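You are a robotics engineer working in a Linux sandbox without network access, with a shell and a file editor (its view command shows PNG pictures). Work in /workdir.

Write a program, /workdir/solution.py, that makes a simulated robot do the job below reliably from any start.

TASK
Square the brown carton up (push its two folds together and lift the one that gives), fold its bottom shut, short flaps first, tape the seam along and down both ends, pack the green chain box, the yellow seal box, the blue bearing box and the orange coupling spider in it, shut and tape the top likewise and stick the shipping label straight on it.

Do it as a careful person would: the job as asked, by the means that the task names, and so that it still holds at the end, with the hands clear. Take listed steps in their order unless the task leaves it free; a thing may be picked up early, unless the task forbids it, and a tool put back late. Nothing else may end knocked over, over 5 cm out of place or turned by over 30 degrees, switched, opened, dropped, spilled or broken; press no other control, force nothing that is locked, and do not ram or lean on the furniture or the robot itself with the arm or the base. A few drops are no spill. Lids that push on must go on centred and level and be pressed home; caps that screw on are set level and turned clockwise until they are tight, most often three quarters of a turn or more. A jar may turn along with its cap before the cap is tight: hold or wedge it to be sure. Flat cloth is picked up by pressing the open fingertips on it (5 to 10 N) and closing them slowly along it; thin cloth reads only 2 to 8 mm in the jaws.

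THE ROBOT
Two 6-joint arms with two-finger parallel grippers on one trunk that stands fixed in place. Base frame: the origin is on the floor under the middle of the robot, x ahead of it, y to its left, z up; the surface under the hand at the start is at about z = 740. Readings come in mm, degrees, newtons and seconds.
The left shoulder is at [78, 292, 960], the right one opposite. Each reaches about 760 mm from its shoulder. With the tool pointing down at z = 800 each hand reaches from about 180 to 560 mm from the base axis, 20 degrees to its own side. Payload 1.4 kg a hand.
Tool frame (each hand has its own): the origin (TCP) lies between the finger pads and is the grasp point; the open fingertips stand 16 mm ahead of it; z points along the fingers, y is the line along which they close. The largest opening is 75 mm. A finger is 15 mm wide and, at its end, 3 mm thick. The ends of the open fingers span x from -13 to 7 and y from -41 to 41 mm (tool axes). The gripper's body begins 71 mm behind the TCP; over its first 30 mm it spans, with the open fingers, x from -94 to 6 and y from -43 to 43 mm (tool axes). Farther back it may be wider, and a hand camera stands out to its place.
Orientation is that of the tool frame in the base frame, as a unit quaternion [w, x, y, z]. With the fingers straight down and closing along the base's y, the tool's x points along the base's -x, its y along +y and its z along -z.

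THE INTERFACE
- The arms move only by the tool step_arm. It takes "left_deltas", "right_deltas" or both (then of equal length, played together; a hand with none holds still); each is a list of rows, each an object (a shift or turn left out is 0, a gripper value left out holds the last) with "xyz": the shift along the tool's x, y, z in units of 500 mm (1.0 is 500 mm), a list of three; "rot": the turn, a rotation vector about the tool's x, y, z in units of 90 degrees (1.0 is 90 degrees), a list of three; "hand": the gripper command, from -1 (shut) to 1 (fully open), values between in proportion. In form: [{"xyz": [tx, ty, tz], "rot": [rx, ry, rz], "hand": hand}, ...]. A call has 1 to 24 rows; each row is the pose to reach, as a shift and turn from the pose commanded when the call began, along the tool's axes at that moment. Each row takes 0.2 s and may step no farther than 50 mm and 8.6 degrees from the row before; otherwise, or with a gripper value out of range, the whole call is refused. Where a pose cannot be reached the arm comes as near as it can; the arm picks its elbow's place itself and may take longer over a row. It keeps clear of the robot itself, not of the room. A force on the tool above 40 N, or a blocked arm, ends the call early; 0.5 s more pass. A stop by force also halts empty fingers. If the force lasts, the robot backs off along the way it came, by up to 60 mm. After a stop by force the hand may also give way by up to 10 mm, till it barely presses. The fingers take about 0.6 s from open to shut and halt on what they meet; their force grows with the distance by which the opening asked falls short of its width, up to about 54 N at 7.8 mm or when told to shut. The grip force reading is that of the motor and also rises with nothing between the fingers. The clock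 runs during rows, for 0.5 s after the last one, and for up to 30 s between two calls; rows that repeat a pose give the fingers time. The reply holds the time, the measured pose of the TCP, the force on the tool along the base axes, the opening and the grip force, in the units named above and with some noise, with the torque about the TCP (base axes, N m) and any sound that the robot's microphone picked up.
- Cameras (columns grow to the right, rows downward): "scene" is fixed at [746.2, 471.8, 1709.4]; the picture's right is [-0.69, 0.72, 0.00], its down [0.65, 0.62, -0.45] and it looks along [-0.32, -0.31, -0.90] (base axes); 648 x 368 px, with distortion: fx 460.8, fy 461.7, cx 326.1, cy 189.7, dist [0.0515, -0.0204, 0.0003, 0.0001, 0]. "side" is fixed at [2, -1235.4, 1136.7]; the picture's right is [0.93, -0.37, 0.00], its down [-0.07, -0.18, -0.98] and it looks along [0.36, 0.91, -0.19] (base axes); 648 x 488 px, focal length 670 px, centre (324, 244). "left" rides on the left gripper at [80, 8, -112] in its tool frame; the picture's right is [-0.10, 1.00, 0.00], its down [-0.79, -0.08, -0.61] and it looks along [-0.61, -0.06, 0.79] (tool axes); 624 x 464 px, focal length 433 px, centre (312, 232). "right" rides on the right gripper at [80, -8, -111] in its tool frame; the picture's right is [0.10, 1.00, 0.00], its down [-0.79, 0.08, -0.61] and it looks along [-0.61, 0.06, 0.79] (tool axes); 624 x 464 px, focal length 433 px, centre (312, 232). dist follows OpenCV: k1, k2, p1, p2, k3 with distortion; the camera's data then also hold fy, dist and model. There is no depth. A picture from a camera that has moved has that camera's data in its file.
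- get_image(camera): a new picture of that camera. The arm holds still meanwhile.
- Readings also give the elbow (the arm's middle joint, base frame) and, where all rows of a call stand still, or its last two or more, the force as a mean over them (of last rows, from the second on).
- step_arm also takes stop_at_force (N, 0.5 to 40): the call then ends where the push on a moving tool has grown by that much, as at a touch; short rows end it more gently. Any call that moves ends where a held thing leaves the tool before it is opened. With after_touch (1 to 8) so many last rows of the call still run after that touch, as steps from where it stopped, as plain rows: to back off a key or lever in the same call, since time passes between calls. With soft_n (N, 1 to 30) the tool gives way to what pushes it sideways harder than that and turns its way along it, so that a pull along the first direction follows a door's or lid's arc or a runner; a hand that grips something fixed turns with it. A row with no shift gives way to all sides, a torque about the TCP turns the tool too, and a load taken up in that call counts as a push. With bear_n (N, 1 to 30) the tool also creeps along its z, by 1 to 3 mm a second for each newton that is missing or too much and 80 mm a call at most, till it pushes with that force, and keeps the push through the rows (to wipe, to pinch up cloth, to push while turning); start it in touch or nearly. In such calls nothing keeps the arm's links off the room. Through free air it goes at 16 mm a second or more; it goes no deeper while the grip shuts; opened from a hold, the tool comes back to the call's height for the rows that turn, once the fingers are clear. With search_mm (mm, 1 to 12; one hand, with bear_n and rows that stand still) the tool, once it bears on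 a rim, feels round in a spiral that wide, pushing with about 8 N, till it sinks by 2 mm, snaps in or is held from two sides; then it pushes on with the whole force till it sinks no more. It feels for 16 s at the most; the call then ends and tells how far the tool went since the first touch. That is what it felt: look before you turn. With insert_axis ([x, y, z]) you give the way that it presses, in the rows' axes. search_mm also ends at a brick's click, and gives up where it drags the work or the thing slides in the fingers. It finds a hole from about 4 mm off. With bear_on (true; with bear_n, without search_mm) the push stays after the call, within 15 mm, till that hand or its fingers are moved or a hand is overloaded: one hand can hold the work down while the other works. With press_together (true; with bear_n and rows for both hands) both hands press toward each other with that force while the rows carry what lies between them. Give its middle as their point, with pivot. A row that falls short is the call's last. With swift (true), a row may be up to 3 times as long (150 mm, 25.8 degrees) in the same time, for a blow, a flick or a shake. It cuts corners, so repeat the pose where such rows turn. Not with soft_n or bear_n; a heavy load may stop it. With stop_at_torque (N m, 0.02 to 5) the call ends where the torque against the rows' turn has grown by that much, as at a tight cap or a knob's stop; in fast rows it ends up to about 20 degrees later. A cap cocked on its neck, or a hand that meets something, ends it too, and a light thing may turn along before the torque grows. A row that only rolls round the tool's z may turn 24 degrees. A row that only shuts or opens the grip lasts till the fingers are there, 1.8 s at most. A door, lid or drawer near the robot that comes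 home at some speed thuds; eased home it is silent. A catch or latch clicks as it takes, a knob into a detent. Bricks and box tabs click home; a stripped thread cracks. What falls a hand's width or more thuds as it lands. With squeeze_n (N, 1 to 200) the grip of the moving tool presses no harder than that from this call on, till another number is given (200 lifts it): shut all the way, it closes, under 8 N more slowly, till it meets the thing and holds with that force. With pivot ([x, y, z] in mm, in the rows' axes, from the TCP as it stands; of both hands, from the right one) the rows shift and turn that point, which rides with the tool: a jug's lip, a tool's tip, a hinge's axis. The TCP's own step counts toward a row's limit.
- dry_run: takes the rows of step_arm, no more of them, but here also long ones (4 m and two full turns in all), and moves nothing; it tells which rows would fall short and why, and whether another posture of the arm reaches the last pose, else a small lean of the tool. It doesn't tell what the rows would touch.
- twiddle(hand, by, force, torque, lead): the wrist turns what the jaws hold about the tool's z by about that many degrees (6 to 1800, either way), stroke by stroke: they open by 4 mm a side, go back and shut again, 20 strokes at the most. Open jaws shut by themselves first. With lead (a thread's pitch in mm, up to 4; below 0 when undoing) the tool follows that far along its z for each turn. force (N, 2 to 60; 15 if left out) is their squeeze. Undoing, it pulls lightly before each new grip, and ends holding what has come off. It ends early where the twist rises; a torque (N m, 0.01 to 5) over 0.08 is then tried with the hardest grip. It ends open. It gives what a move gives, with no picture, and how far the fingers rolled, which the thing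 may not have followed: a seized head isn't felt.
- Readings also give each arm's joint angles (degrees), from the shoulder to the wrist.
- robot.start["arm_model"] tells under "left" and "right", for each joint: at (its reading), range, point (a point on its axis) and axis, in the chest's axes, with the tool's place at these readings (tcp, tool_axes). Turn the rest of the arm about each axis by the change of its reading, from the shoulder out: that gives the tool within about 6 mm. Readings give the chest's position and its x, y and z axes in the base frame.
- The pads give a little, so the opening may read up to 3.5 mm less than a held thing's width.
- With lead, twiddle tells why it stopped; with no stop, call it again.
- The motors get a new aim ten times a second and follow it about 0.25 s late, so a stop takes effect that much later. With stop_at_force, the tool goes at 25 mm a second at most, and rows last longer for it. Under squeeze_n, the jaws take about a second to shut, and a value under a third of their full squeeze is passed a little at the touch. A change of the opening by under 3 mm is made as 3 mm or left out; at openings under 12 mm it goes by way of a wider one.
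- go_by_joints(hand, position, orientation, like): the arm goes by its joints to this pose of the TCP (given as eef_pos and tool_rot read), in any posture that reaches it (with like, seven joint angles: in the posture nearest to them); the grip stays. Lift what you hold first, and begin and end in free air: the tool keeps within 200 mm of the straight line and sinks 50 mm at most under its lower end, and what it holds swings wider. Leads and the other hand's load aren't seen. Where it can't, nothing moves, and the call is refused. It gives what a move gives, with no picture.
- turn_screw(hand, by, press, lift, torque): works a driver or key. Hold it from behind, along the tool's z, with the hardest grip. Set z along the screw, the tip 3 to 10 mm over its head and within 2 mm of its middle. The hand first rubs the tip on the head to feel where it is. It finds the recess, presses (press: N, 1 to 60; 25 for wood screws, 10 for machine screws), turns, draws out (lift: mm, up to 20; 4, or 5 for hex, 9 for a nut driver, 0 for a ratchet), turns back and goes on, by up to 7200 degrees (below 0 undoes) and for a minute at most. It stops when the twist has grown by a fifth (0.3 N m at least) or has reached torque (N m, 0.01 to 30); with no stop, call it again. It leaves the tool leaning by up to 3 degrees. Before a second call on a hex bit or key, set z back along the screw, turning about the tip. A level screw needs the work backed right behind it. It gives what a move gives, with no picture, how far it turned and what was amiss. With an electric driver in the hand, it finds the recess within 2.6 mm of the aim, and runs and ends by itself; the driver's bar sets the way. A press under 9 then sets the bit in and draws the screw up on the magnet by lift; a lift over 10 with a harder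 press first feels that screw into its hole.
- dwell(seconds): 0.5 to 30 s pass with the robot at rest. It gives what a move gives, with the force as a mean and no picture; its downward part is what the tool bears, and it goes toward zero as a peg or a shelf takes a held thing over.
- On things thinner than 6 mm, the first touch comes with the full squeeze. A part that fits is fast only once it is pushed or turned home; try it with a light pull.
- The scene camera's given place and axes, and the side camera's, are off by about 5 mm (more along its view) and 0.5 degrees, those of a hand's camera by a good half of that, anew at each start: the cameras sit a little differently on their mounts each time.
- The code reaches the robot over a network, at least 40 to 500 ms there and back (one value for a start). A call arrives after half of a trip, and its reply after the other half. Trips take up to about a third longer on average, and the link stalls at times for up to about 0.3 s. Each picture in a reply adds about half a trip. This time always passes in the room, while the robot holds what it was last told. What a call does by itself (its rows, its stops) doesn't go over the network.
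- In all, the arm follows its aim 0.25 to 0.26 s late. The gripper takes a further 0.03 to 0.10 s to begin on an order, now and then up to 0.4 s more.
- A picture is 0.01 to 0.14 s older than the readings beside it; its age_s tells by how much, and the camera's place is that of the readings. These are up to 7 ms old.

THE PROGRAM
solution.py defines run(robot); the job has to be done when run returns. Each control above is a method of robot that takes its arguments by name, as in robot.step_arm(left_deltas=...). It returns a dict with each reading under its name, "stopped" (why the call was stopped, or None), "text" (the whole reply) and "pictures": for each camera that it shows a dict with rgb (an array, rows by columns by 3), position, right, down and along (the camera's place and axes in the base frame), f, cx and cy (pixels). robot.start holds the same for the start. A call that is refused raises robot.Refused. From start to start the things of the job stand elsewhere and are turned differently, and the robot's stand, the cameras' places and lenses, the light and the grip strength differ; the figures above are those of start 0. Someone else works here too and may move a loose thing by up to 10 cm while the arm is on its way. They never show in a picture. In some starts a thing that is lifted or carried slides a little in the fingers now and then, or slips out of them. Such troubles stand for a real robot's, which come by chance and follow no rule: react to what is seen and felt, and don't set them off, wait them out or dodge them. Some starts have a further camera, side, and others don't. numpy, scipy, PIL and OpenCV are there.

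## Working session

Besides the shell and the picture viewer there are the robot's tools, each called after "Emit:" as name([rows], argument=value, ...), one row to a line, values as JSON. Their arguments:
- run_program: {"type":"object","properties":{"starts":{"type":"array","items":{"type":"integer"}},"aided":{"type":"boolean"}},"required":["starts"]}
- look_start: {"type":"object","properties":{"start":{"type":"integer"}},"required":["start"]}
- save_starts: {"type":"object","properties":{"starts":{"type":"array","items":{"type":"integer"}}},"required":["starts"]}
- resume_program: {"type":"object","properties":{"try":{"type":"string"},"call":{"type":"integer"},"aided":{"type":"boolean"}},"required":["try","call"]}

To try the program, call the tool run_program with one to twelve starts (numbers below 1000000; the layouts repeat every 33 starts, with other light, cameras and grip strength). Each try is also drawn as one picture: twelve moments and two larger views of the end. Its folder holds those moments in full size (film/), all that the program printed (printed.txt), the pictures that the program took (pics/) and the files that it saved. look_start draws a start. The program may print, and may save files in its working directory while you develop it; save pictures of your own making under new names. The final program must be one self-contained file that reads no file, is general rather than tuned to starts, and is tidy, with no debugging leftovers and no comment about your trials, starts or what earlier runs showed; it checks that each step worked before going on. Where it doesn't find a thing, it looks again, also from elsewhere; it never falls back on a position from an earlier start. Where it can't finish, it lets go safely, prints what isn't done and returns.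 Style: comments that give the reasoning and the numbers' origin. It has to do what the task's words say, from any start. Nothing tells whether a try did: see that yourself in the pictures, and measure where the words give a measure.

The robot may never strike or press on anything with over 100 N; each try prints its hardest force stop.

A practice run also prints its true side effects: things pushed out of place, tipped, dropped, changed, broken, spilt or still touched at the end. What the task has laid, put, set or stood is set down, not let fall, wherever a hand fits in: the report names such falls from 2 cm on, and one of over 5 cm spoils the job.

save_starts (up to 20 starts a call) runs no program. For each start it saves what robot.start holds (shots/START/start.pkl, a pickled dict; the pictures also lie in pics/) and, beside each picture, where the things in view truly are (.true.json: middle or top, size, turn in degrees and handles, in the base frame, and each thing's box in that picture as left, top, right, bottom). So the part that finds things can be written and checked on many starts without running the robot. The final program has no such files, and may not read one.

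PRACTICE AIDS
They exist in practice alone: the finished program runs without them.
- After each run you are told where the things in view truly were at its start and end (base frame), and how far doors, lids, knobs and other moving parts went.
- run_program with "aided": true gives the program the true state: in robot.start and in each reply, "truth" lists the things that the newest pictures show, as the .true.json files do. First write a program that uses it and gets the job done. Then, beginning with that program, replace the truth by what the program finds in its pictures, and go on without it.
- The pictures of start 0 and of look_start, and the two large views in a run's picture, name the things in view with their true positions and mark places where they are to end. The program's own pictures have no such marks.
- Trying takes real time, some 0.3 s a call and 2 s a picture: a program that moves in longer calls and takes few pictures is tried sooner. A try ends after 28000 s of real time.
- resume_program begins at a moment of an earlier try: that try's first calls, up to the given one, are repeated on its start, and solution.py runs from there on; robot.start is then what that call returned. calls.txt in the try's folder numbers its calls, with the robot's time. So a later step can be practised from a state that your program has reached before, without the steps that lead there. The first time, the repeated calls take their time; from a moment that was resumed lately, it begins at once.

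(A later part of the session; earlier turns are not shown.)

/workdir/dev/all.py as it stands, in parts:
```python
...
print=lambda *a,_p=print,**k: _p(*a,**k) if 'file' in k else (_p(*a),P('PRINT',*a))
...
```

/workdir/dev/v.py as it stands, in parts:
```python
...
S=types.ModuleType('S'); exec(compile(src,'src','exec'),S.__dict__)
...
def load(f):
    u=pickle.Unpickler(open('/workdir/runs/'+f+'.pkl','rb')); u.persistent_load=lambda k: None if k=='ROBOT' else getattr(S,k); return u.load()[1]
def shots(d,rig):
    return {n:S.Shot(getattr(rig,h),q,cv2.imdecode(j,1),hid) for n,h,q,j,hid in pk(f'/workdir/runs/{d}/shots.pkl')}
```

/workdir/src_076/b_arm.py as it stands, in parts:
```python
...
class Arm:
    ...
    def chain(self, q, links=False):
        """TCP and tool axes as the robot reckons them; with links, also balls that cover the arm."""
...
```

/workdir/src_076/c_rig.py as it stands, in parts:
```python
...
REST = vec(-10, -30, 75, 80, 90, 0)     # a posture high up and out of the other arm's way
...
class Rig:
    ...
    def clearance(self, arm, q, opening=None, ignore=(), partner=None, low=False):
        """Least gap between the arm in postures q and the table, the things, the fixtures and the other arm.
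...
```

View /workdir/runs/076_start39/film.png

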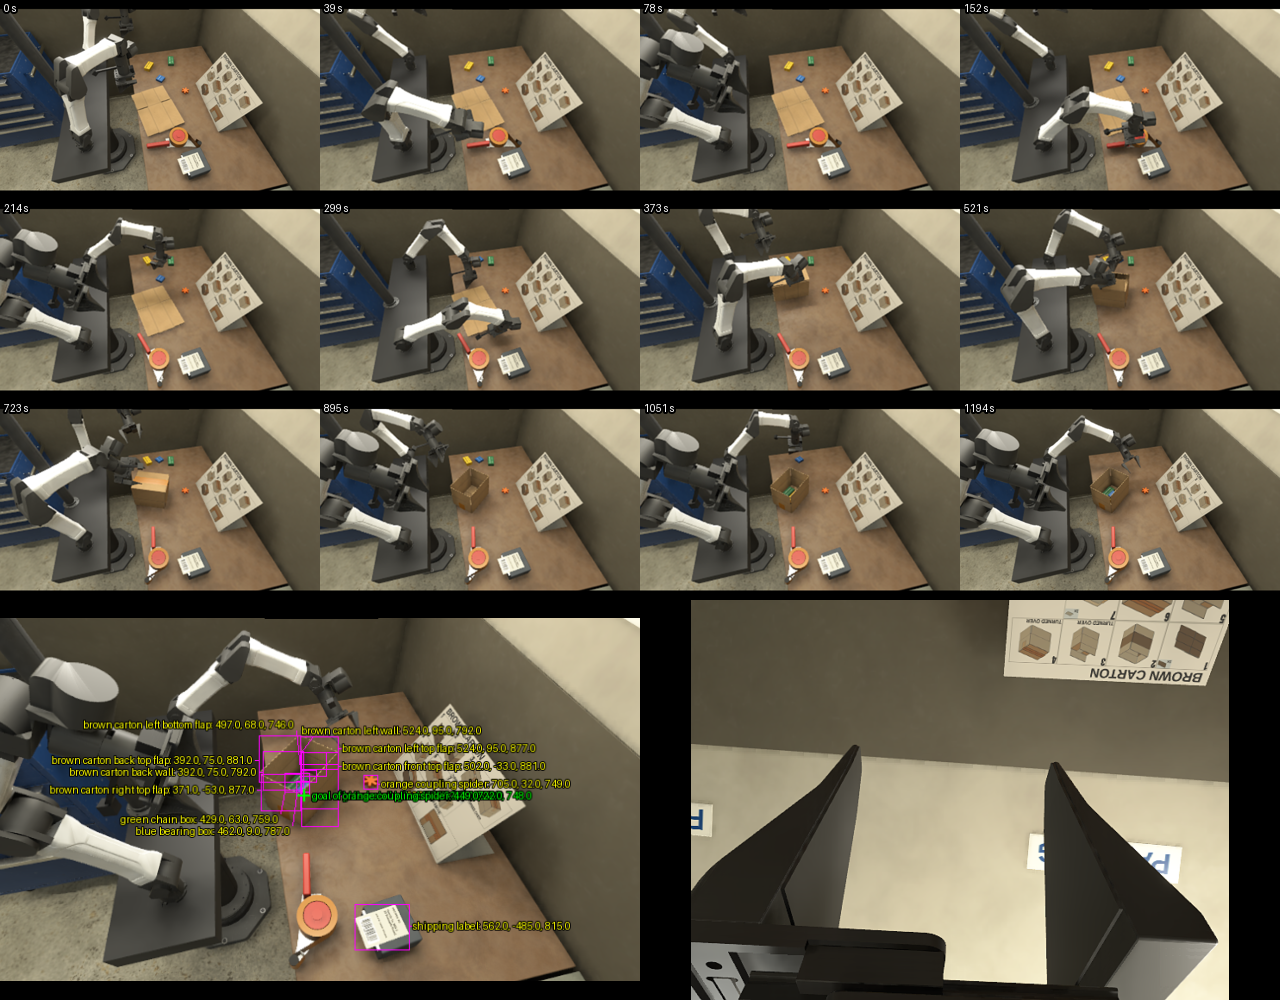

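```bash
cd /workdir && head -c 600 runs/076_start39/trace.txt; echo; grep -E "^ *(51[3-9]|52[0-3]) " runs/076_start39/trace.txt | cut -c1-700; echo; grep -l "leant" runs/*/log.txt; cat src/z_dev.py
```

```text
1 3 main/survey/overview/go L[308 544 955] F[-1  0  0] g75 R[ 246 -331 1229] F[ 0 -1  0] g75  
2 5 main/survey/overview/look/go L[ 188  529 1007] F[0 2 0] g75 R[ 246 -331 1229] F[0 0 2] g75  
4 8 main/survey/overview/look/go L[ 372  500 1030] F[-1 -1 -1] g75 R[ 246 -331 1229] F[ 0 -1  1] g75  
6 11 main/survey/overview/look/go L[478 231 984] F[-2  0 -1] g75 R[ 246 -331 1229] F[0 0 0] g75  
8 14 main/survey/overview/look/go L[ 216  263 1007] F[ 0 -1  2] g75 R[ 246 -331 1229] F[0 0 0] g75  
10 17 main/survey/overview/go L[ 247  333 1229] F[ 0  0 -2] g75 R[ 246 -331 1229] F[0 0 0] g75  
11 20 mai
513 1123 main/attempt/withdraw/go L[ 255  336 1245] F[ 0 -1 -1] g75 R[ 250 -329 1235] F[1 1 0] g75  
514 1124 main/attempt/take_stock/overview/go L[ 255  336 1245] F[-1 -1 -2] g75 R[ 250 -329 1235] F[0 1 0] g75  
515 1127 main/attempt/take_stock/overview/look/go L[ 212  383 1003] F[ 0 -1  2] g75 R[ 250 -329 1235] F[0 0 1] g75  
517 1132 main/attempt/take_stock/overview/look/go L[374 522 991] F[0 0 1] g75 R[ 250 -329 1235] F[1 0 0] g75 stopped in row 19 (left hand): the arm was blocked; the commanded pose is now the measured one {'the left forearm leant on something, up ': '', 'stopped in row 19 (left hand)': 'the arm was blocked; the commanded pose is now the measured one'}
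518 1133 main/attempt/take_stock/overview/look/go/anchor L[374 522 991] F[ 1 -1 -1] g75 R[ 250 -329 1235] F[0 1 0] g75  
519 1134 main/attempt/take_stock/overview/look/go L[375 526 996] F[ 1 -8  3] g75 R[ 250 -329 1235] F[0 1 0] g75  {'the left forearm leant on something, up ': ''}
521 1136 main/attempt/take_stock/overview/look/go L[379 521 994] F[-1  2 -1] g75 R[ 250 -328 1235] F[ 0 -1 -1] g75 stopped in row 2 (left hand): the arm was blocked; the commanded pose is now the measured one {'the left forearm leant on something, up ': '', 'stopped in row 2 (left hand)': 'the arm was blocked; the commanded pose is now the measured one'}
522 1137 main/attempt/take_stock/overview/look/go/anchor L[379 520 994] F[0 0 0] g75 R[ 250 -328 1235] F[0 0 0] g75  
523 1139 main/attempt/take_stock/overview/look/go L[461 358 991] F[-1 -2  0] g75 R[ 250 -328 1235] F[0 1 0] g75  

runs/032_start1/log.txt
runs/051_start17/log.txt
runs/073_start37/log.txt
runs/073_start46/log.txt
runs/076_start39/log.txt

import pickle,os,io,time,traceback
np.set_printoptions(precision=1,suppress=True,linewidth=200)
LOG=open('log.txt','w'); T0=time.time()
def P(*a): print(*a,file=LOG,flush=True)
class Counted:
    def __init__(s,r,n=0): s._r=r; s.n=n; s.start=r.start; s.Refused=r.Refused; s.truth={t['name']:t for t in r.start.get('truth',[])}; s.fresh=dict(s.truth); s.t=r.start.get('time_s',0)
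    def __getattr__(s,k):
        f=getattr(s._r,k)
        def g(**a):
            s.n+=1; r=f(**a); T={t['name']:t for t in r.get('truth',[])}
            if k!='get_image' and 'left_eef_pos' in r:
                s.t=r['time_s']
                ex={k_[:40]:v for k_,v in r.items() if not k_.startswith(('left_','right_','chest','left joints','right joints','hardest','stops so')) and k_ not in('arm_model','time_s','text','pictures','truth','stopped')}
                who='/'.join(fr.name for fr in traceback.extract_stack()[:-1] if fr.name not in('run','play','g','<module>','<listcomp>') and 'solution' in fr.filename)[-60:]
                with open('trace.txt','a') as f_: print(s.n,round(r['time_s']),who,*[f"{h[0].upper()}{np.round(r[h+'_eef_pos']).astype(int)} F{np.round(r[h+'_force']).astype(int)} g{r[h+'_grip_width']:.0f}" for h in('left','right')],r.get('stopped') or '',ex or '',file=f_)
                if r.get('stopped') or (ex and not(list(ex)==['heard'] and set(ex['heard'].split(', '))<={'rip','snap'})): P(' !',s.n,who[-40:],(r.get('stopped') or '')[:70],str(ex or '')[:130])
            s.truth.update(T); s.fresh=dict(s.fresh,**T) if k=='get_image' else T
            return r
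        return g
class Pk(pickle.Pickler):
    def persistent_id(s,o):
        if isinstance(o,Counted): return 'ROBOT'
        if isinstance(o,type) and o.__name__ in('Rig','Arm','Box','Thing','Carton','Bench','Grasp','Aim','Shot','Pinched') : return o.__name__
def dump(o,f):
    with open(f,'wb') as f: Pk(f).dump(o)
def load(f,robot=None):
    u=pickle.Unpickler(open(f,'rb')); u.persistent_load=lambda k: robot if k=='ROBOT' else globals()[k]; return u.load()
def mark(rig,name):
    rig.wait(0.5); dump((rig.robot.n,rig,rig.robot.truth),name+'.pkl')
    P('MARK',name,rig.robot.n,'t=%.0f real=%.0f'%(rig.robot.t,time.time()-T0))
_snap=snap; _si=Shot.__init__
def _init(s,arm,reading,rgb,hiding): _si(s,arm,reading,rgb,hiding); s.rgb=rgb
Shot.__init__=_init
def snap(rig,arm):
    s=_snap(rig,arm)
    with open('shots.pkl','ab') as f: pickle.dump((rig.robot.n,arm.name,s.reading,cv2.imencode('.jpg',s.rgb,[1,97])[1],s.hiding),f)
    return s
def spy(name,show):
    f=globals()[name]
    def g(*a,**k):
        r=f(*a,**k); P('  ',name,a[0].robot.n if isinstance(a[0],Rig) else '',show(r,*a,**k)); return r
    globals()[name]=g
def tr(rig,name):
    t=rig.robot.truth.get({'tape gun':'red tape gun','label feeder':'shipping label'}.get(name,name)); 
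    return (np.round(t.get('centre',t.get('top'))).astype(int).tolist(),t['yaw']) if t else ''
def angles(rig):
    return ' '.join(''.join(w[0] for w in n.split()[2:])+f"={t['now']:.0f}" for n,t in sorted(rig.robot.truth.items()) if 'now' in t and 'carton' in n and (abs(t['now'])>2.5) and ('flap' in n or 'left wall' in n))
_fit=fit; SHARE=[0]
def fit(*a,**k): SHARE[0]=_fit(*a,**k); return SHARE[0]
spy('sight',lambda r,rig,t,s:f'{t.name[:6]} {r} {SHARE[0]:.2f} {t.pose} {tr(rig,t.name)}')
spy('pick',lambda r,rig,a,t,g:f'{t.name[:6]} {r} g{a.opening:.0f}')
spy('put',lambda r,rig,a,p:f'{p}')
spy('watch',lambda r,rig,c,*a,**k:f'{SHARE[0]:.2f} {c.pose} op{c.opened} {np.round(c.flaps).astype(int) if c.flaps.any() else ""} | {angles(rig)}')
FROM=None; UNTIL=None; Thing.ground=TABLE
def run(robot):
    r=Counted(robot)
    try:
        if FROM:
            r.n,rig,T=load('/workdir/runs/'+FROM+'.pkl',r); r.truth=dict(T,**r.truth); rig.reply={}
            for a in rig.arms: a.adrift=getattr(a,'adrift',True)
        else: rig=Rig(r)
        main(rig)
    except Exception:
        P(traceback.format_exc()[-700:])
        try: mark(rig,'crash')
        except Exception: pass
def steps(rig,*L):
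    for f in L:
        f(rig,*rig.things[-1:]); mark(rig,f.__name__)
def verbose(show):
    """log a line after every play()"""
    f=Rig.play
    def g(rig,*a,**k):
        r=f(rig,*a,**k); who=[fr.name for fr in traceback.extract_stack()[:-1] if 'solution' in fr.filename and fr.name not in('move','g','shift','grip')][-1]
        if who not in('go',): P('   ',rig.robot.n,who,show(rig))
        return r
    Rig.play=g
def peek(rig,cam='scene'):
    rig.robot.get_image(camera=cam); c=rig.robot.truth.get('brown carton',{}); return f"{np.round(c.get('centre',0)).astype(int)} {angles(rig)}"
def gunlog():
    f=Stroke.roll
    def roll(s,*a,**k):
        rig=s.rig; n=len(rig.heard); e=f(s,*a,**k); r=s.held.point(ROLLER)-s.carton.middle-Z*(HINGE[LONG]+BOARD)
        P('     roll',rig.robot.n,np.round(a[-1]).astype(int).tolist(),np.round([r@s.along,r@heading(s.seam-90),r[2]]).astype(int).tolist(),round(e),*rig.heard[n:])
        return e
    Stroke.roll=roll
_measure=InHand.measure
def measure(s,rig,*a):
    r=_measure(s,rig,*a); P('   measure',rig.robot.n,r,'%.2f'%SHARE[0],s.slip); return r
InHand.measure=measure
spy('bare_stretches',lambda r,*a:r)
```

```bash
cd /workdir && grep -E "^ *(12[6-9]|13[0-9]|14[0-3]) " runs/076_start55/trace.txt | cut -c1-400; cat src/b_arm.py
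```

```text
126 257 main/attempt/slide_flat/slide/bring/go L[308 195 815] F[-2  0  0] g0 R[ 326 -207  824] F[ 1  1 -2] g0  
127 258 main/attempt/slide_flat/slide/move L[310 194 774] F[ 0 -1  0] g0 R[ 327 -205  786] F[2 0 2] g0  
128 259 main/attempt/slide_flat/slide/settle/move L[310 194 773] F[-1 -1  1] g0 R[ 328 -209  784] F[-1  0  1] g0  
129 260 main/attempt/slide_flat/slide/settle/move L[310 195 772] F[ 1  0 -1] g0 R[ 327 -208  784] F[ 0  0 -1] g0  
130 261 main/attempt/slide_flat/slide/settle/move L[311 195 773] F[0 1 0] g0 R[ 327 -208  785] F[ 0 -1 -2] g0  
131 262 main/attempt/slide_flat/slide/skim/touch_bench/shift L[311 195 771] F[0 0 1] g0 R[ 326 -208  782] F[0 0 2] g0  
132 263 main/attempt/slide_flat/slide/skim/touch_bench/shift L[311 195 769] F[ 0 -1  2] g0 R[ 327 -208  780] F[ 0 -1  2] g0  
133 264 main/attempt/slide_flat/slide/skim/touch_bench/shift L[311 195 766] F[-1 -1  1] g0 R[ 327 -208  778] F[0 0 2] g0  
134 265 main/attempt/slide_flat/slide/skim/touch_bench/shift L[312 195 764] F[-1  0  1] g0 R[ 326 -208  775] F[0 0 2] g0  
135 266 main/attempt/slide_flat/slide/skim/touch_bench/shift L[312 194 762] F[0 0 0] g0 R[ 326 -208  772] F[0 0 2] g0  
136 267 main/attempt/slide_flat/slide/skim/touch_bench/shift L[312 194 759] F[0 0 1] g0 R[ 326 -208  770] F[0 0 2] g0  
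137 268 main/attempt/slide_flat/slide/skim/touch_bench/shift L[312 194 757] F[0 1 0] g0 R[ 325 -208  768] F[-9 -8 16] g0  
138 269 main/attempt/slide_flat/slide/skim/touch_bench/shift L[312 194 756] F[-1  1  8] g0 R[ 325 -208  768] F[-8 -6 15] g0  
139 270 main/attempt/slide_flat/slide/skim/move L[312 193 757] F[ 0  0 -2] g0 R[ 327 -206  772] F[-1  0 -2] g0  
140 272 main/attempt/slide_flat/slide/move L[314 180 759] F[-1  6  3] g0 R[ 326 -190  772] F[ 1 -4  2] g0  
141 275 main/attempt/slide_flat/slide/move L[430 247 759] F[3 3 5] g0 R[ 415 -123  770] F[-2 -1  5] g0 stopped in row 13 (right hand): the force on the tool passed its limit at 62 N (the readings are from after the stop); the commanded pose is now the measured one {'stopped in row 13 (right hand)': 'the force on the tool passed its limit at 62 N (the readings are from after the stop); the commande
142 276 main/attempt/slide_flat/slide/relax L[429 245 759] F[1 1 2] g0 R[ 414 -123  770] F[-2 -2  4] g0  
143 278 main/attempt/slide_flat/slide/shift L[436 263 826] F[ 0  0 -1] g0 R[ 428 -139  838] F[-1  0 -2] g0  


# ---------------------------------------------------------------------- arms

# Link lengths and joint ranges as robot.start["arm_model"] gives them (its third joint is fixed).
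UPPER_ARM, FOREARM, FOREARM_BEND = 264.0, math.hypot(245, 60), math.degrees(math.atan2(60, 245))
RANGE = vec([-148, 173], [-88, 118], [2, 175], [-88, 88], [2, 178], [-118, 118])
JOINTS = [0, 1, 3, 4, 5, 6]
# N m per radian that each joint gives way, from the lag of the readings under known loads.
STIFFNESS = vec(270, 220, 220, 12.3, 12.3, 11)
FINGERTIP = vec(1, 0, 16)


def hand_balls(opening):
    """Balls (x, y, z, radius; tool frame) that cover the fingers, the gripper's body and its camera."""
    w = opening / 2
    fingers = [(x, side * (w + y), z, r) for side in (-1, 1)
               for x, y, z, r in ((0, 2, 8, 8), (-8, 5, -14, 16), (-22, 8, -42, 26), (-62, 8, -54, 24))]
    return vec(*fingers, (-22, 0, -88, 40), (-66, 0, -88, 40), (-44, 0, -135, 33),
               (20, 0, -124, 13), (48, 0, -120, 13), (82, 0, -114, 24))


# Among an arm's balls (12 of the links, then those of the hand, then the load's): the hand without its fingertips.
HAND_BODY = np.r_[14:16, 18:26]


class Arm:
    """One arm's kinematics and state. Postures and poses are the true ones, not the readings: the arm's joints
    are off by `offset`, its base is shifted and tilted by `seat`, and its camera by `mount`."""

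    def __init__(self, name):
        self.name = name
        self.side = 1 if name == 'left' else -1
        self.base = vec(60, 300 * self.side, 960)
        self.offset, self.seat, self.mount, self.trim = np.zeros((4, 6))
        self.held, self.grasp, self.load = None, None, np.zeros((0, 4))
        self.reading = self.aim = self.force = None
        self.opening, self.adrift = 75.0, False
        self.bench_tone = vec(4.8, 0.55, 0.58)

    @property
    def q(self):
        return self.reading + self.offset

    @property
    def pose(self):
        return self.fk(self.q)

    @property
    def tip(self):
        p, R = self.pose
        return p + R @ FINGERTIP

    def fk(self, q):
        """The true TCP and tool axes for one posture or many."""
        p, R = self.chain(q)
        tilt = turn(self.seat[3:])
        return self.base + self.seat[:3] + (p - self.base) @ tilt.T, tilt @ R

    def chain(self, q, links=False):
        """TCP and tool axes as the robot reckons them; with links, also balls that cover the arm."""
        q = np.moveaxis(np.asarray(q, float), -1, 0)[..., None]
        azimuth, yaw, roll = -self.side * q[0], -self.side * (90 - q[4]), -self.side * q[5]
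        out, across = cos(azimuth) * X + sin(azimuth) * Y, cos(azimuth) * Y - sin(azimuth) * X

        def lean(angle):
            return sin(angle) * out + cos(angle) * Z

        shoulder = self.base + 20 * out
        elbow = shoulder + UPPER_ARM * lean(q[1])
        pitch_joint = elbow + FOREARM * lean(q[1] + q[2] - FOREARM_BEND)
        ahead, under = lean(q[1] + q[2] + q[3]), lean(q[1] + q[2] + q[3] + 90)
        wrist = pitch_joint + 74 * ahead
        z = cos(yaw) * ahead + sin(yaw) * across
        x = cos(roll) * under + sin(roll) * np.cross(z, under)
        p, R = wrist + 166.3 * z + 44 * x, np.stack([x, np.cross(z, x), z], -1)
        if not links:
            return p, R
        knee = elbow + 60 * lean(q[1] + q[2] - 90)
        balls = [shoulder + (elbow - shoulder) * t for t in (0, .25, .5, .75, 1)]
        balls += [knee + (pitch_joint - knee) * t for t in (0, .25, .5, .75, 1)] + [wrist, wrist - 58 * under]
        return p, R, np.stack(balls, -2)

    def ik(self, p, R):
        """Posture for a pose, and how many degrees it has to spare (below 0: out of reach)."""
        tilt = turn(self.seat[3:])
        x, y, z = np.moveaxis(tilt.T @ R, -1, 0)
        w = (p - self.base - self.seat[:3]) @ tilt - 166.3 * z - 44 * x
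        azimuth = np.arctan2(w[..., 1], w[..., 0])
        c, s = np.cos(azimuth), np.sin(azimuth)
        yaw = np.arcsin(np.clip(z[..., 1] * c - z[..., 0] * s, -1, 1))
        dip = np.arctan2(-z[..., 2], z[..., 0] * c + z[..., 1] * s)
        under = -np.stack([c * np.sin(dip), s * np.sin(dip), np.cos(dip)], -1)
        roll = np.arctan2(-(under * y).sum(-1), (under * x).sum(-1))
        a, b = norm(w[..., :2]) - 20 - 74 * np.cos(dip), w[..., 2] + 74 * np.sin(dip)
        span = np.hypot(a, b)
        bend = np.arccos(np.clip((span ** 2 - UPPER_ARM ** 2 - FOREARM ** 2) / (2 * UPPER_ARM * FOREARM), -1, 1))
        lift = np.arctan2(a, b) - np.arctan2(FOREARM * np.sin(bend), UPPER_ARM + FOREARM * np.cos(bend))
        elbow = bend + math.radians(FOREARM_BEND)
        q = np.degrees(np.stack([-self.side * azimuth, lift, elbow, dip - lift - elbow + np.pi / 2,
                                 np.pi / 2 + self.side * yaw, -self.side * roll], -1))
        spare = np.minimum(q - RANGE[:, 0], RANGE[:, 1] - q).min(-1)
        return q, np.minimum(spare, UPPER_ARM + FOREARM - span)

    def give(self, q, point, force):
        """How far the joints give way when the hand pushes with this force at this point."""
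        p, R = self.fk(q + np.vstack([np.zeros(6), np.eye(6) * 0.01]))
        moved = p + R @ (R[0].T @ (point - p[0]))
        lever = (moved[1:] - moved[0]) / math.radians(0.01) / 1000
        return np.degrees(lever @ force / STIFFNESS)

    def balls(self, q, opening=None):
        """Centres and radii of balls that cover the arm, the hand and what it holds."""
        p, R = self.fk(q)
        links = self.chain(q, links=True)[2]
        hand = np.vstack([hand_balls(self.opening if opening is None else opening), self.load])
        centres = p[..., None, :] + hand[:, :3] @ np.swapaxes(R, -1, -2)
        return np.concatenate([links, centres], -2), np.r_[[42] * 5, [38] * 5, 35, 35, hand[:, 3]]

    @property
    def screen(self):
        """The balls that may hide things from the other hand's camera; what it holds is there to be seen."""
        centres, radii = self.balls(self.q)
        return centres[:26], radii[:26]

    def camera(self, q, mount=None):
        """Place and axes (right, down, along) of the hand's camera."""
        mount = self.mount if mount is None else mount
        p, R = self.fk(q)
        axes = frame(vec(-.607, -.061 * self.side, .792), x=vec(-.1 * self.side, .995, 0))
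        # The mount's turn is taken about the fingertips, so that it leaves their place in the picture alone.
        twist = turn(mount[3:])
        place = FINGERTIP + twist @ (vec(80, 8 * self.side, -111.5) + mount[:3] - FINGERTIP)
        return p + R @ place, R @ twist @ axes
```

```bash
cd /workdir && grep -h "leant" runs/073_start37/trace.txt runs/073_start46/trace.txt runs/051_start17/trace.txt | cut -c1-330; grep -n "leant" runs/076_start39/calls.txt | head; sed -n 515,519p runs/076_start39/calls.txt | cut -c1-300; cat dev/sum.sh; cat src/f_survey.py
```

```text
388 908 main/attempt/pack/push_aside/move L[443  38 786] F[0 1 1] g0 R[ 247 -324 1235] F[1 0 0] g75  {'the left forearm leant on something, up ': ''}
448 923 main/attempt/pack/push_aside/move L[442  48 781] F[1 0 1] g0 R[ 247 -337 1244] F[ 0  1 -1] g75  {'the left forearm leant on something, up ': ''}
461 790 main/pack/stow/move L[447 165 807] F[ 1 -1  5] g49 R[ 360  -23 1031] F[-2 -1 -1] g75  {'the left forearm leant on something, up ': ''}
462 791 main/pack/stow/settle/move L[438 172 803] F[0 1 9] g49 R[ 360  -23 1031] F[-3 -2 -1] g75  {'the left forearm leant on something, up ': ''}
463 792 main/pack/stow/move L[453 161 807] F[0 0 4] g49 R[ 361  -23 1031] F[0 0 0] g75 stopped in row 3 (left hand): the arm was blocked (forearm on something outside); the commanded pose is now the measured one {'the left forearm leant on something, up ': '', 'stopped in row 3 (left hand)': 'the arm was blocked (forearm on some
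464 793 main/pack/stow/grip L[451 162 808] F[-1  0  5] g60 R[ 361  -23 1031] F[0 0 0] g75  {'the left forearm leant on something, up ': ''}
465 798 main/pack/stow/move L[417 189 965] F[ 0  1 -1] g60 R[ 361  -23 1031] F[1 0 0] g75  {'the left forearm leant on something, up ': ''}
515 1127.3 s step_arm
516 1127.5 s get_image
517 1132.2 s step_arm
518 1133.2 s go_by_joints
519 1134.3 s step_arm
#!/bin/bash
# short summary of the last run (or run $1): steps reached, prints, stops, end
n=${1:-$(basename $(ls -d /workdir/runs/* | tail -1) | cut -c1-3)}
for d in /workdir/runs/${n}_*; do echo "== $(basename $d) $(grep MARK $d/log.txt | awk '{printf "%s:%s ",$2,$3}') $(grep MARK $d/log.txt | tail -1 | cut -d' ' -f4-)"; grep '^ !\|PRINT\|DONE\|Error\|Trouble\|Slipped\|Refused\|bare_str.*\[.[a-z]' $d/log.txt | grep -v 'held thing left' | sed 's/main\///g; s/attempt\///; s/stopped in row//; s/the force on the tool passed its limit/F/; s/{.*//' | cut -c1-${2:-140} | tail -${3:-12}; done


# -------------------------------------------------------------------- survey

BENCH = Plan((130, -720), (900, 720), 5.0)
# The two fingertips' outlines in the left hand's picture, in pixels from the middle of each tip.
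TIP_OUTLINES = vec([(-42.7, 53), (-4.5, 0.2), (4.7, 1), (12.5, 26), (13.3, 69)],
                   [(-1.5, 70), (-6.3, 27.8), (-4.2, 1.3), (4.5, -0.2), (46, 47.8)])


def overview(rig, arm):
    """Four pictures that cover an arm's half of the bench."""
    rig.go(rig.other(arm), REST)
    shots = [look(rig, arm, patch(vec(x, y * arm.side, TABLE), (160, 190)), (400, 520), 45)
             for x, y in ((330, 450), (620, 450), (620, 120), (330, 120))]
    # The bench top is the commonest brown; the carton is yellower, hence a lower percentile there.
    tones = np.concatenate([shot.tones[shot.clear] for shot in shots])
    brown = tones[(np.abs(tones[:, 1:] - 0.62) < 0.32).all(1)]
    arm.bench_tone = vec(*(np.percentile(brown[:, k], share) for k, share in enumerate((50, 50, 40))))
    return shots


def measure_mount(arm, shots):
    """Where the camera sits on its hand, from where the open fingertips appear."""
    p, R = arm.pose
    tips = p + vec((6, -39 * arm.side, 16), (6, 39 * arm.side, 16)) @ R.T

    def pixels(shift):
        return project(arm.camera(arm.q, np.r_[shift, 0, 0, 0]), tips)[0]

    found = []
    for expected, corners in zip(pixels([0, 0, 0]), TIP_OUTLINES * (arm.side, 1)):
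        points = np.concatenate([np.linspace(a, b, 8)[1:-1] for a, b in zip(corners, corners[1:])])
        normals = np.repeat(unit(np.diff(corners, axis=0)) @ vec([0, 1], [-1, 0]), 6, 0)
        places = expected + np.stack(np.meshgrid(*[np.arange(-28, 28.1, 0.5)] * 2), -1).reshape(-1, 1, 2)
        contrast = sum(np.minimum(norm(shot.sample(shot.tones, places + points + normals)
                                       - shot.sample(shot.tones, places + points - normals)), 1).mean(1)
                       for shot in shots)
        found.append(places[contrast.argmax(), 0])
    arm.mount[:3] = least_squares(lambda shift: (pixels(shift) - found).ravel(), np.zeros(3)).x


def spot_flat_carton(shots):
    """Rough place and turn of the flat carton, up to a half turn."""
    card = BENCH.share(shots, TABLE + 8, COLOURS['card'])
    return Carton(next(BENCH.match([(card, rectangle(LONG + SHORT, 250))], np.arange(-135, 45, 3), 260))[1])


def calibrate(rig, carton):
    """Find both arms' errors from pictures of the flat carton, taken in postures as unlike as can be.
    Moves `carton` to its place and returns the pictures; None if they do not agree."""
    shots = []
    for arm in rig.arms[::-1]:
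        rig.go(rig.other(arm), REST, 75)
        q, seen = viewpoints(rig, arm, patch(carton.middle, (180, 125), carton.pose[2]), (280, 460), 35, count=80000)
        q = q[seen.mean(1) >= min(0.6, np.percentile(seen.mean(1), 70))]
        chosen = [q[0]]
        while len(chosen) < 8:
            chosen.append(q[norm((q[:, None] - chosen) * (1, 1, 1, 1, 1, 0.6)).min(1).argmax()])
        for posture in sorted(chosen, key=lambda posture: posture[5]):
            if rig.route(arm, posture, 75) is not None:
                rig.go(arm, posture, 75)
                shots.append(snap(rig, arm))
        measure_mount(arm, [shot for shot in shots if shot.arm is arm])
    return shots if solve_errors(rig, shots, carton) else None


def solve_errors(rig, shots, carton):
    """Fit the arms' errors and the carton's pose to the shots together. True if nearly all of them then agree."""
    # Spreads: the joints, the mount and the base may err about this much.
    errors = [unknown for arm in rig.arms for unknown in
              ((arm.offset, vec(0.7, 0.7, 0.7, 2.5, 2.5, 2.5)), (arm.mount, vec(0.5, 0.5, 0.5, 0.3, 0.3, 0.3)),
               (arm.seat, vec(6, 4, 4, 0.4, 0.7, 0)))]
    fit(shots, carton, errors + [(carton.pose, vec(15, 15, 3))], (45, 35, 25, 16, 10, 6, 4))
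    # The slots between the flaps lie off the middle and tell the carton from its half-turned twin.
    shares = [[fit([shot], carton.moved(carton.pose + (0, 0, half)), [(shot.wobble, WOBBLE)], (4, 3), keep=False)
               for shot in shots] for half in (0, 180)]
    carton.pose[2] += 180 * np.mean(shares, 1).argmax()
    return np.percentile(np.max(shares, 0), 15) > 0.55


def bench_edges(shots):
    """The bench top's front, right and left edges: the sharpest steps between brown and not brown. Its sides are
    sought together, 1210 mm apart, as each is only partly in view."""
    brown = BENCH.share(shots, TABLE, COLOURS['brown'])
    xs, ys = BENCH.xy[:, 0, 0], BENCH.xy[0, :, 1]

    def rise(profile):
        return np.convolve(np.pad(profile, (5, 4), 'edge'), np.repeat([1, -1], 5), 'valid')

    front = xs[np.argmax(rise(brown[:, np.abs(ys) < 450].mean(1)) * (xs < 450))]
    across, cells = rise(brown[(xs > front + 40) & (xs < front + 400)].mean(0)), int(1210 / BENCH.cell)
    right = ys[np.argmax(across[:-cells] - across[cells:])]
    return front, right, right + 1210


def card_boxes(shots):
    """The instruction card, an A3 sheet that leans back by 26 degrees on a stand, from the white strip at its foot."""
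    foot = BENCH.share(shots, TABLE + 2, COLOURS['white']) - BENCH.share(shots, TABLE + 2, COLOURS['brown'])
    far_half = BENCH.xy[..., 0] > 500
    _, (x, y, yaw) = next(BENCH.match([(foot, rectangle(30, 420, 15))], np.arange(-18, 19, 2), 240, far_half))
    axes, leaning = turn(Z * yaw), turn(Z * yaw) @ turn(Y * 26)
    return [Box(vec(x, y, TABLE) + leaning @ vec(15, 0, 150), (20, 215, 152), leaning),
            Box(vec(x, y, TABLE) + axes @ vec(115, 0, 60), (85, 215, 60), axes)]


class Bench:
    """The bench top's edges, and the spot at which the carton is worked on."""

    def __init__(self, front, right, left):
        self.front, self.right, self.left = front, right, left
        # Nearer than 430 the leaning tape gun would meet the robot; the standing carton needs 120 of bench.
        self.spot = vec(max(430, front + 120), 20, TABLE)

    def bears(self, points, margin):
        x, y = points[..., 0], points[..., 1]
        return (x > self.front + margin) & (x < self.front + 560) & (y > self.right + margin) & (y < self.left - margin)


def vacant(rig, plan, thing):
    """The cells of a plan where a thing may be: on the bench, and not in the card or in another thing."""
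    points = np.dstack([plan.xy, np.full(plan.xy.shape[:2], TABLE + 5)])
    return rig.bench.bears(points, 10) & np.all([box.distance(points) > 5 for box in rig.boxes([thing])], 0)


def survey(rig):
    """Calibrate the arms and find everything. Till then, the hands keep high and away from the card's place."""
    stand = rig.fixtures
    rig.fixtures = stand + [Box((500, 0, 770), (400, 700, 60)), Box((850, 50, 900), (240, 320, 170))]
    for _ in range(3):
        for arm in rig.arms:
            arm.offset, arm.seat, arm.mount = np.zeros((3, 6))
        shots = overview(rig, rig.left) + overview(rig, rig.right)
        carton = spot_flat_carton(shots)
        more = calibrate(rig, carton)
        if more:
            break
    else:
        raise Trouble('the flat carton was not found')
    rig.bench = Bench(*bench_edges(shots + more))
    rig.fixtures = stand + card_boxes(shots + more)
    rig.things.append(carton)
    rig.carton, rig.gun, rig.feeder, *_ = things = [carton, *map(Thing, ('tape gun', 'label feeder', *GOODS))]
    # The large things come first, as the tape roll is as orange as the spider.
    for thing in things[1:]:
        if not thing.locate(shots + more, BENCH, vacant(rig, BENCH, thing)):
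            seek(rig, rig.left, thing)
        rig.things.append(thing)
    rig.go(rig.left, REST)


def sight(rig, thing, shot):
    """Find a thing in one picture, within 150 mm of where it was."""
    plan = Plan(thing.pose[:2] - 300, thing.pose[:2] + 300, 3.0)
    return thing.locate([shot], plan, (norm(plan.xy - thing.pose[:2]) < 150) & vacant(rig, plan, thing))


def seek(rig, arm, thing):
    """Look for a thing all over the bench, with more and more pictures."""
    shots = []
    for hand in (arm, rig.other(arm)) * 2:
        shots += overview(rig, hand)
        if thing.locate(shots, BENCH, vacant(rig, BENCH, thing)):
            return
    raise Trouble(f'the {thing.name} was not found')


def find(rig, arm, thing):
    """Look for a thing where it was, from farther and from elsewhere each time, and then all over the bench."""
    shots = []
    for distance in ((240, 340), (300, 400), (400, 520)):
        try:
            shots.append(look(rig, arm, thing.points(), distance, 45 if shots else 60, unlike=shots))
        except Trouble:
            continue
        if sight(rig, thing, shots[-1]):
            return
    seek(rig, arm, thing)
```

```bash
cd /workdir && cat dev/v.py dev/all.py dev/build.sh; grep -n "^def look" -A62 src/d_eyes.py
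```

```text
import sys,os,pickle,glob,types,numpy as np,cv2
src=''.join(open(f).read() for f in sorted(glob.glob('/workdir/src/[a-y]_*.py')))
S=types.ModuleType('S'); exec(compile(src,'src','exec'),S.__dict__)
open('/tmp/src.py','w').write(src); S.Thing.ground=740.
_si=S.Shot.__init__
def _init(s,arm,reading,rgb,hiding): _si(s,arm,reading,rgb,hiding); s.rgb=rgb
S.Shot.__init__=_init
np.set_printoptions(precision=1,suppress=True,linewidth=200)
def pk(f):
    f=open(f,'rb'); L=[]
    while True:
        try: L.append(pickle.load(f))
        except EOFError: return L
def q_of(arm,pc):
    # joint readings from the picture's own camera data
    place=np.array(pc['position']); A=np.array([pc['right'],pc['down'],pc['along']]).T
    q0=np.array([0,0,100,70,90,0.]); c,a=arm.camera(q0,np.zeros(6)); p,R=arm.fk(q0)
    tool=A@a.T@R
    return arm.ik(place-tool@(R.T@(c-p)),tool)[0]
def draw(shot,blocks,col=(0,255,255),im=None,sp=4):
    im=shot.rgb.copy() if im is None else im
    cam=shot.camera; i,l,n=blocks.edges(shot,cam,sp)
    if len(i):
        for u,v in S.project(cam,blocks.place(i,l))[0]: im[int(round(v)),int(round(u))]=col
    return im
def mont(ims,cols,sc=1,f='/tmp/m.png'):
    ims=[cv2.resize(i,None,fx=sc,fy=sc,interpolation=cv2.INTER_AREA if sc<1 else cv2.INTER_CUBIC) for i in ims]
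    h=max(i.shape[0] for i in ims); w=max(i.shape[1] for i in ims)
    M=np.zeros((h*((len(ims)+cols-1)//cols),w*cols,3),np.uint8)
    for j,i in enumerate(ims): M[h*(j//cols):h*(j//cols)+i.shape[0],w*(j%cols):w*(j%cols)+i.shape[1]]=i
    cv2.imwrite(f,M[...,::-1])
NOB=(np.zeros((1,3)),np.zeros(1))
def over(d):
    sh,cal,c0,c,T=pickle.load(open(f'/workdir/runs/{d}/over.pkl','rb')); arms={h:S.Arm(h) for h in('left','right')}
    for a,k in zip(arms.values(),cal): a.offset,a.seat,a.mount,a.bench_tone=k
    return arms,[S.Shot(arms[h],q,rgb,hid) for h,q,rgb,hid in sh],c,T
def ortho(shots,low,high,cell,z,yaw=0,org=(0,0),mode='median'):
    pl=S.Plan(low,high,cell); P=np.dstack([pl.xy@S.turn(S.Z*yaw)[:2,:2].T+org,np.full(pl.xy.shape[:2],z)]); L=[]
    for s in shots:
        uv=S.project(s.camera,P.reshape(-1,3))[0].reshape(pl.xy.shape); im=np.float32(s.sample(s.rgb,uv)); im[~S.lookup(s.clear,uv)]=np.nan; L.append(im)
    import warnings; warnings.simplefilter('ignore')
    return np.ascontiguousarray(np.uint8(np.nan_to_num(np.nanmedian(L,0)))[::-1,::-1])
import json
def truth(st):
    T={}
    for f in sorted(glob.glob(f'/workdir/shots/{st}/pics/*.true.json')):
        j=json.load(open(f)); j=j if isinstance(j,list) else next(v for v in j.values() if isinstance(v,list))
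        T.update({t['name']:t for t in j})
    return T
def layout(st):
    """a Rig with the true layout of a start (bench edges and card guessed)"""
    from fake import Fake
    T=truth(st); rig=S.Rig(Fake(st)); c=T.get('carton leaflet')
    B=json.load(open('/workdir/dev/benches.json')).get(str(st))
    rig.bench=S.Bench(*B[:3]); x,y,yaw=B[3:]; ax=S.turn(S.Z*yaw); le=ax@S.turn(S.Y*26)
    rig.fixtures+=[S.Box(S.vec(x,y,740)+le@S.vec(15,0,150),(20,215,152),le),S.Box(S.vec(x,y,740)+ax@S.vec(115,0,60),(85,215,60),ax)]
    for n in ('tape gun','label feeder',*S.GOODS):
        t=S.Thing(n); tt=T[{'tape gun':'red tape gun','label feeder':'shipping label'}.get(n,n)]
        t.pose[:]=*tt.get('centre',tt.get('top'))[:2],tt['yaw']+90*('label' in n)
        if n=='tape gun': t.pose[:2]+=(t.axes@[30.5,9.5,0])[:2]
        rig.things.append(t)
    tt=T['brown carton']; rig.things.append(S.Carton((*(np.array(tt['centre'][:2])+75*S.heading(tt['yaw'])[:2]),tt['yaw'])))
    return rig
def load(f):
    u=pickle.Unpickler(open('/workdir/runs/'+f+'.pkl','rb')); u.persistent_load=lambda k: None if k=='ROBOT' else getattr(S,k); return u.load()[1]
def shots(d,rig):
    return {n:S.Shot(getattr(rig,h),q,cv2.imdecode(j,1),hid) for n,h,q,j,hid in pk(f'/workdir/runs/{d}/shots.pkl')}
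spy('roomiest',lambda r,*a:round(r[1])) if 0 else 0
spy('look_in',lambda r,*a:{k[:4]:round(v) for k,v in r.items()})
spy('draw_near',lambda r,rig,a,t,g:t.name)
spy('push_folds',lambda r,rig,c,t:f'tilt {t} {r}')
spy('stuck_label',lambda r,rig,c:f'{SHARE[0]:.2f} {r and r.pose} {label_place(c)} {tr(rig,"label feeder")}')
_pm=Pinched.measure
def pm(s,rig):
    r=_pm(s,rig); P('   pinched',rig.robot.n,r,'%.2f'%SHARE[0],s.slip,tr(rig,'label feeder')); return r
Pinched.measure=pm
_run=Stroke.run
def srun(s):
    rig=s.rig; f=s.roll; L=[]
    def roll(*a,**k):
        n=len(rig.heard); e=f(*a,**k); r=s.held.point(ROLLER)-s.carton.middle-Z*(HINGE[LONG]+BOARD); h=' '.join(rig.heard[n:])
        L.append('%d/%d/%d'%(r@s.along,r@heading(s.seam-90),r[2])+'*'*h.count('rip')+'S'*h.count('snap')); return e
    s.roll=roll
    try: _run(s)
    finally: P('   stroke',rig.robot.n,*L[3:14]); P('         ',*L[14:])
Stroke.run=srun
print=lambda *a,_p=print,**k: _p(*a,**k) if 'file' in k else (_p(*a),P('PRINT',*a))
def main(rig):
    if not FROM: survey(rig); rig.k=0; P(np.array([rig.bench.front,rig.bench.right]),*[f'{t.name[:3]}{np.round(t.pose).astype(int)}' for t in rig.things]); mark(rig,'k0')
    if rig.carton is None: rig.gun,rig.feeder,*_,rig.carton=rig.things
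    while rig.k<(UNTIL or len(JOB)):
        P('##',rig.k,JOB[rig.k][0]); attempt(rig,JOB[rig.k][1]); rig.k+=1; mark(rig,f'k{rig.k}')
    withdraw(rig); P('DONE',rig.doubts,peek(rig))
_lu=line_up
def line_up(t,*a):
    p=t.pose.copy(); r=_lu(t,*a); P('   line_up',r,'%.2f'%SHARE[0],t.pose-p); return r
#!/bin/bash
# dev/build.sh [dev file]  -> solution.py ; without argument builds the final program
cd /workdir
if [ -n "$1" ]; then cat src/[a-y]_*.py src/z_dev.py "$@" > solution.py; else cat src/[a-y]_*.py > solution.py; fi
python3 -m py_compile solution.py
30:def lookup(mask, pixels):
31-    """A mask's values at pixels; False outside the picture."""
32-    u, v = np.round(np.moveaxis(pixels, -1, 0)).astype(int)
33-    inside = (u >= 0) & (u < WIDTH) & (v >= 0) & (v < HEIGHT)
34-    return inside & mask[np.clip(v, 0, HEIGHT - 1), np.clip(u, 0, WIDTH - 1)]
35-
36-
37-def behind_balls(eye, points, centres, radii):
38-    """Which points are hidden from the eye (or eyes) by any of the balls."""
39-    sight = points - eye[..., None, :]
40-    to_ball = centres - eye[..., None, :]
41-    along = unit(sight) @ np.swapaxes(to_ball, -1, -2)
42-    miss = (to_ball ** 2).sum(-1)[..., None, :] - along ** 2
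43-    return ((miss < radii ** 2) & (along > 0) & (along < norm(sight)[..., None])).any(-1)
44-
45-
46-class Shot:
47-    """A hand camera's picture, the joint readings at which it was taken, and balls round the other arm then."""
48-
49-    def __init__(self, arm, reading, rgb, hiding):
50-        self.arm, self.reading, self.hiding = arm, reading, hiding
51-        self.clear = open_view(arm)
52-        self.wobble = np.zeros(6)
53-        # Logarithms make edges equally strong in light and shade; differences of them give the hue.
54-        r, g, b = np.moveaxis(np.log(cv2.GaussianBlur(np.float32(rgb), (0, 0), 0.8) + 10), -1, 0)
55-        self.tones = np.dstack([(r + 2 * g + b) / 4, 2.5 * (r - g), 2 * (g - b)])
56-        self.soft = cv2.GaussianBlur(self.tones, (0, 0), 1.5)
57-
58-    @property
59-    def camera(self):
60-        return self.arm.camera(self.reading + self.arm.offset, self.arm.mount + self.wobble)
61-
62-    @property
63-    def hues(self):
64-        """Tones against the bench top's, which takes the camera's colour cast out, and the glare: how much lighter
65-        a place is than its wider surroundings."""
66-        around = cv2.medianBlur(np.uint8(self.tones[::4, ::4, 0] * 45), 61) / np.float32(45)
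67-        glare = self.tones[..., 0] - cv2.resize(around, (WIDTH, HEIGHT))
68-        return np.dstack([np.float32(self.tones - self.arm.bench_tone), glare])
69-
70-    def shows(self, points, camera):
71-        return lookup(self.clear, project(camera, points)[0]) & ~behind_balls(camera[0], points, *self.hiding)
72-
73-    def sample(self, image, pixels):
74-        flat = np.float32(pixels).reshape(len(pixels), -1, 2)
75-        values = cv2.remap(image, flat, None, cv2.INTER_LINEAR, borderMode=cv2.BORDER_REPLICATE)
76-        return values.reshape(*pixels.shape[:-1], -1)
77-
78-
79-def rays(camera, pixels):
80-    return unit(np.concatenate([(pixels - CENTRE) / FOCAL, np.ones((*pixels.shape[:-1], 1))], -1)) @ camera[1].T
81-
82-
83-class Blocks:
84-    """A thing's shape as blocks, each given as (middle, axes, half sizes)."""
85-
86-    def __init__(self, blocks):
87-        self.middle, self.axes, self.half = (np.array(part, float) for part in zip(*blocks))
88-
89-    def place(self, index, local):
90-        return self.middle[index] + np.einsum('nij,nj->ni', self.axes[index], local * self.half[index])
91-
92-    def cast(self, eye, directions):
--
259:def look(rig, arm, points, distance=(300, 480), lowest=50, side=None, facing=None, unlike=()):
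260-    """A picture of the points from a posture that shows most of them and is not far away. It may be wanted from
261-    a `side`, square to a face that is `facing` some way, or from elsewhere than the shots `unlike`."""
262-    for widen in (0, 60, 150):
263-        q, seen = viewpoints(rig, arm, points, (distance[0], distance[1] + widen), lowest - widen / 6, side)
264-        views, worth = unit(arm.camera(q)[0] - points.mean(0)), seen.mean(1)
265-        if facing is not None:
266-            worth = worth * np.minimum(views @ facing * 2, 1)
267-        for shot in unlike:
268-            worth = worth * np.clip(norm(views - unit(shot.camera[0] - points.mean(0))) * 2, 0.3, 1)
269-        for best in np.argsort(np.abs(q - arm.q).max(1) / 600 - worth)[:3]:
270-            if rig.route(arm, q[best], 75) is not None:
271-                rig.go(arm, q[best], 75)
272-                return snap(rig, arm)
273-    raise Trouble(f'the {arm.name} camera finds no view')
274-
275-
276-def patch(middle, half, yaw=0.0, count=5):
277-    """A level grid of points."""
278-    steps = np.linspace(-1, 1, count)
279-    return vec(*(middle + a * half[0] * heading(yaw) + b * half[1] * heading(yaw + 90) for a in steps for b in steps))
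280-
281-
282-class Plan:
283-    """A level grid on which pictures are laid together, as if seen from straight above."""
284-
285-    def __init__(self, low, high, cell):
286-        self.cell = cell
287-        self.xy = np.stack(np.meshgrid(*(np.arange(a, b, cell) for a, b in zip(low, high)), indexing='ij'), -1)
288-
289-    def lay(self, shots, z, colour):
290-        """For each shot and cell: 1 where that colour is seen at height z, 0 where another is, NaN if unseen."""
291-        points = np.dstack([self.xy, np.full(self.xy.shape[:2], z)])
292-        layers = []
293-        for shot in shots:
294-            camera = shot.camera
295-            pixels = project(camera, points.reshape(-1, 3))[0].reshape(self.xy.shape)
296-            seen = lookup(shot.clear, pixels)
297-            seen[seen] = ~behind_balls(camera[0], points[seen], *shot.hiding)
298-            layers.append(np.where(seen, colour(*np.moveaxis(shot.sample(shot.hues, pixels), -1, 0)), np.nan))
299-        return np.array(layers)
300-
301-    def share(self, shots, z, colour):
302-        layers = self.lay(shots, z, colour)
303-        return np.nansum(layers, 0) / np.maximum(np.isfinite(layers).sum(0), 1)
304-
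305-    def match(self, parts, yaws, size, allowed=True):
306-        """Yields the poses at which outlines fit best, each unlike those before it, with their scores. Each part is
307-        (share map, test of points in the thing's axes); a score is the share inside less that in a band round it."""
308-        steps = np.arange(-int(size / self.cell), int(size / self.cell) + 1) * self.cell
309-        grid, scores = np.stack(np.meshgrid(steps, steps, indexing='ij'), -1), np.zeros((len(yaws), *self.xy.shape[:2]))
310-        for score, yaw in zip(scores, yaws):
311-            for share, outline in parts:
312-                inside = np.uint8(outline(*np.moveaxis(grid @ turn(Z * yaw)[:2, :2], -1, 0)))
313-                band = cv2.dilate(inside, np.ones((9, 9), np.uint8)) - inside
314-                kernel = np.float32(inside / inside.sum() - band / band.sum()) / len(parts)
315-                score += cv2.filter2D(np.float32(share), -1, kernel, borderType=cv2.BORDER_CONSTANT) * allowed
316-        while True:
317-            k, *cell = np.unravel_index(scores.argmax(), scores.shape)
318-            yield scores.max(), np.append(self.xy[tuple(cell)], yaws[k])
319-            alike = np.abs(wrap(yaws - yaws[k])) < (50 if np.ptp(yaws) > 180 else 180)
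320-            scores[alike[:, None, None] & (norm(self.xy - self.xy[tuple(cell)]) < 35)] = 0
```

```bash
cd /workdir/dev && cat > /tmp/t1.py <<'E'
from v import *
rig=load('076_start39/crash'); sh=shots('076_start39',rig); arm=rig.left
for n in sorted(sh):
    if 500<n<541: print(n,sh[n].arm.name,sh[n].reading, sh[n].arm.chain(sh[n].reading)[0])
a,b=sh[516].reading,sh[524].reading
rig.right.reading=S.REST.copy()
for t in np.linspace(0,1,11):
    q=a+(b-a)*t; p,R,l=arm.chain(q,True); print(round(t,1),p,'wrist',l[10],'elbow',l[4],'motor',l[11],round(float(rig.clearance(arm,q+arm.offset,75))))
print(rig.bench.front,rig.bench.right,rig.bench.left,arm.seat,arm.offset)
E
PYTHONPATH=. python3 /tmp/t1.py; grep -n "^def viewpoints" -A32 ../src/d_eyes.py
```

```text
233:def viewpoints(rig, arm, points, distance, lowest=50, side=None, count=30000):
234-    """Postures from which the hand's camera sees the points, and which of them each one shows."""
235-    random, middle = rig.random, points.mean(0)
236-    up = random.uniform(lowest, min(90, lowest + 50), count)
237-    round_ = random.uniform(-180, 180, count) if side is None else random.normal(side, 15, count)
238-    back = np.column_stack([cos(up) * cos(round_), cos(up) * sin(round_), sin(up)])
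239-    right = unit(np.cross(back, random.normal(size=(count, 3))))
240-    # The free part of the picture is its upper half, so the camera aims 12 degrees under the middle.
241-    axes = np.stack([right, np.cross(right, back), -back], -1) @ turn(X * -12)
242-    place, own_axes = arm.camera(arm.q)
243-    p, R = arm.pose
244-    tool = axes @ own_axes.T @ R
245-    eye = middle + back * random.uniform(*distance, (count, 1))
246-    q, spare = arm.ik(eye - tool @ (R.T @ (place - p)), tool)
247-    q = q[spare > 8][:500]
248-    q = q[rig.clearance(arm, q, 75) > 30]
249-    cameras = arm.camera(q)
250-    in_view = lookup(open_view(arm), project(cameras, points)[0])
251-    return q, in_view & ~behind_balls(cameras[0], points, *rig.other(arm).screen)
252-
253-
254-def snap(rig, arm):
255-    rgb = rig.robot.get_image(camera=arm.name)['pictures'][arm.name]['rgb']
256-    return Shot(arm, arm.reading, rgb, rig.other(arm).screen)
257-
258-
259-def look(rig, arm, points, distance=(300, 480), lowest=50, side=None, facing=None, unlike=()):
260-    """A picture of the points from a posture that shows most of them and is not far away. It may be wanted from
261-    a `side`, square to a face that is `facing` some way, or from elsewhere than the shots `unlike`."""
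262-    for widen in (0, 60, 150):
263-        q, seen = viewpoints(rig, arm, points, (distance[0], distance[1] + widen), lowest - widen / 6, side)
264-        views, worth = unit(arm.camera(q)[0] - points.mean(0)), seen.mean(1)
265-        if facing is not None:Traceback (most recent call last):
  File "/tmp/t1.py", line 1, in <module>
    from v import *
  File "/workdir/dev/v.py", line 1, in <module>
    import sys,os,pickle,glob,types,numpy as np,cv2
ModuleNotFoundError: No module named 'cv2'
```

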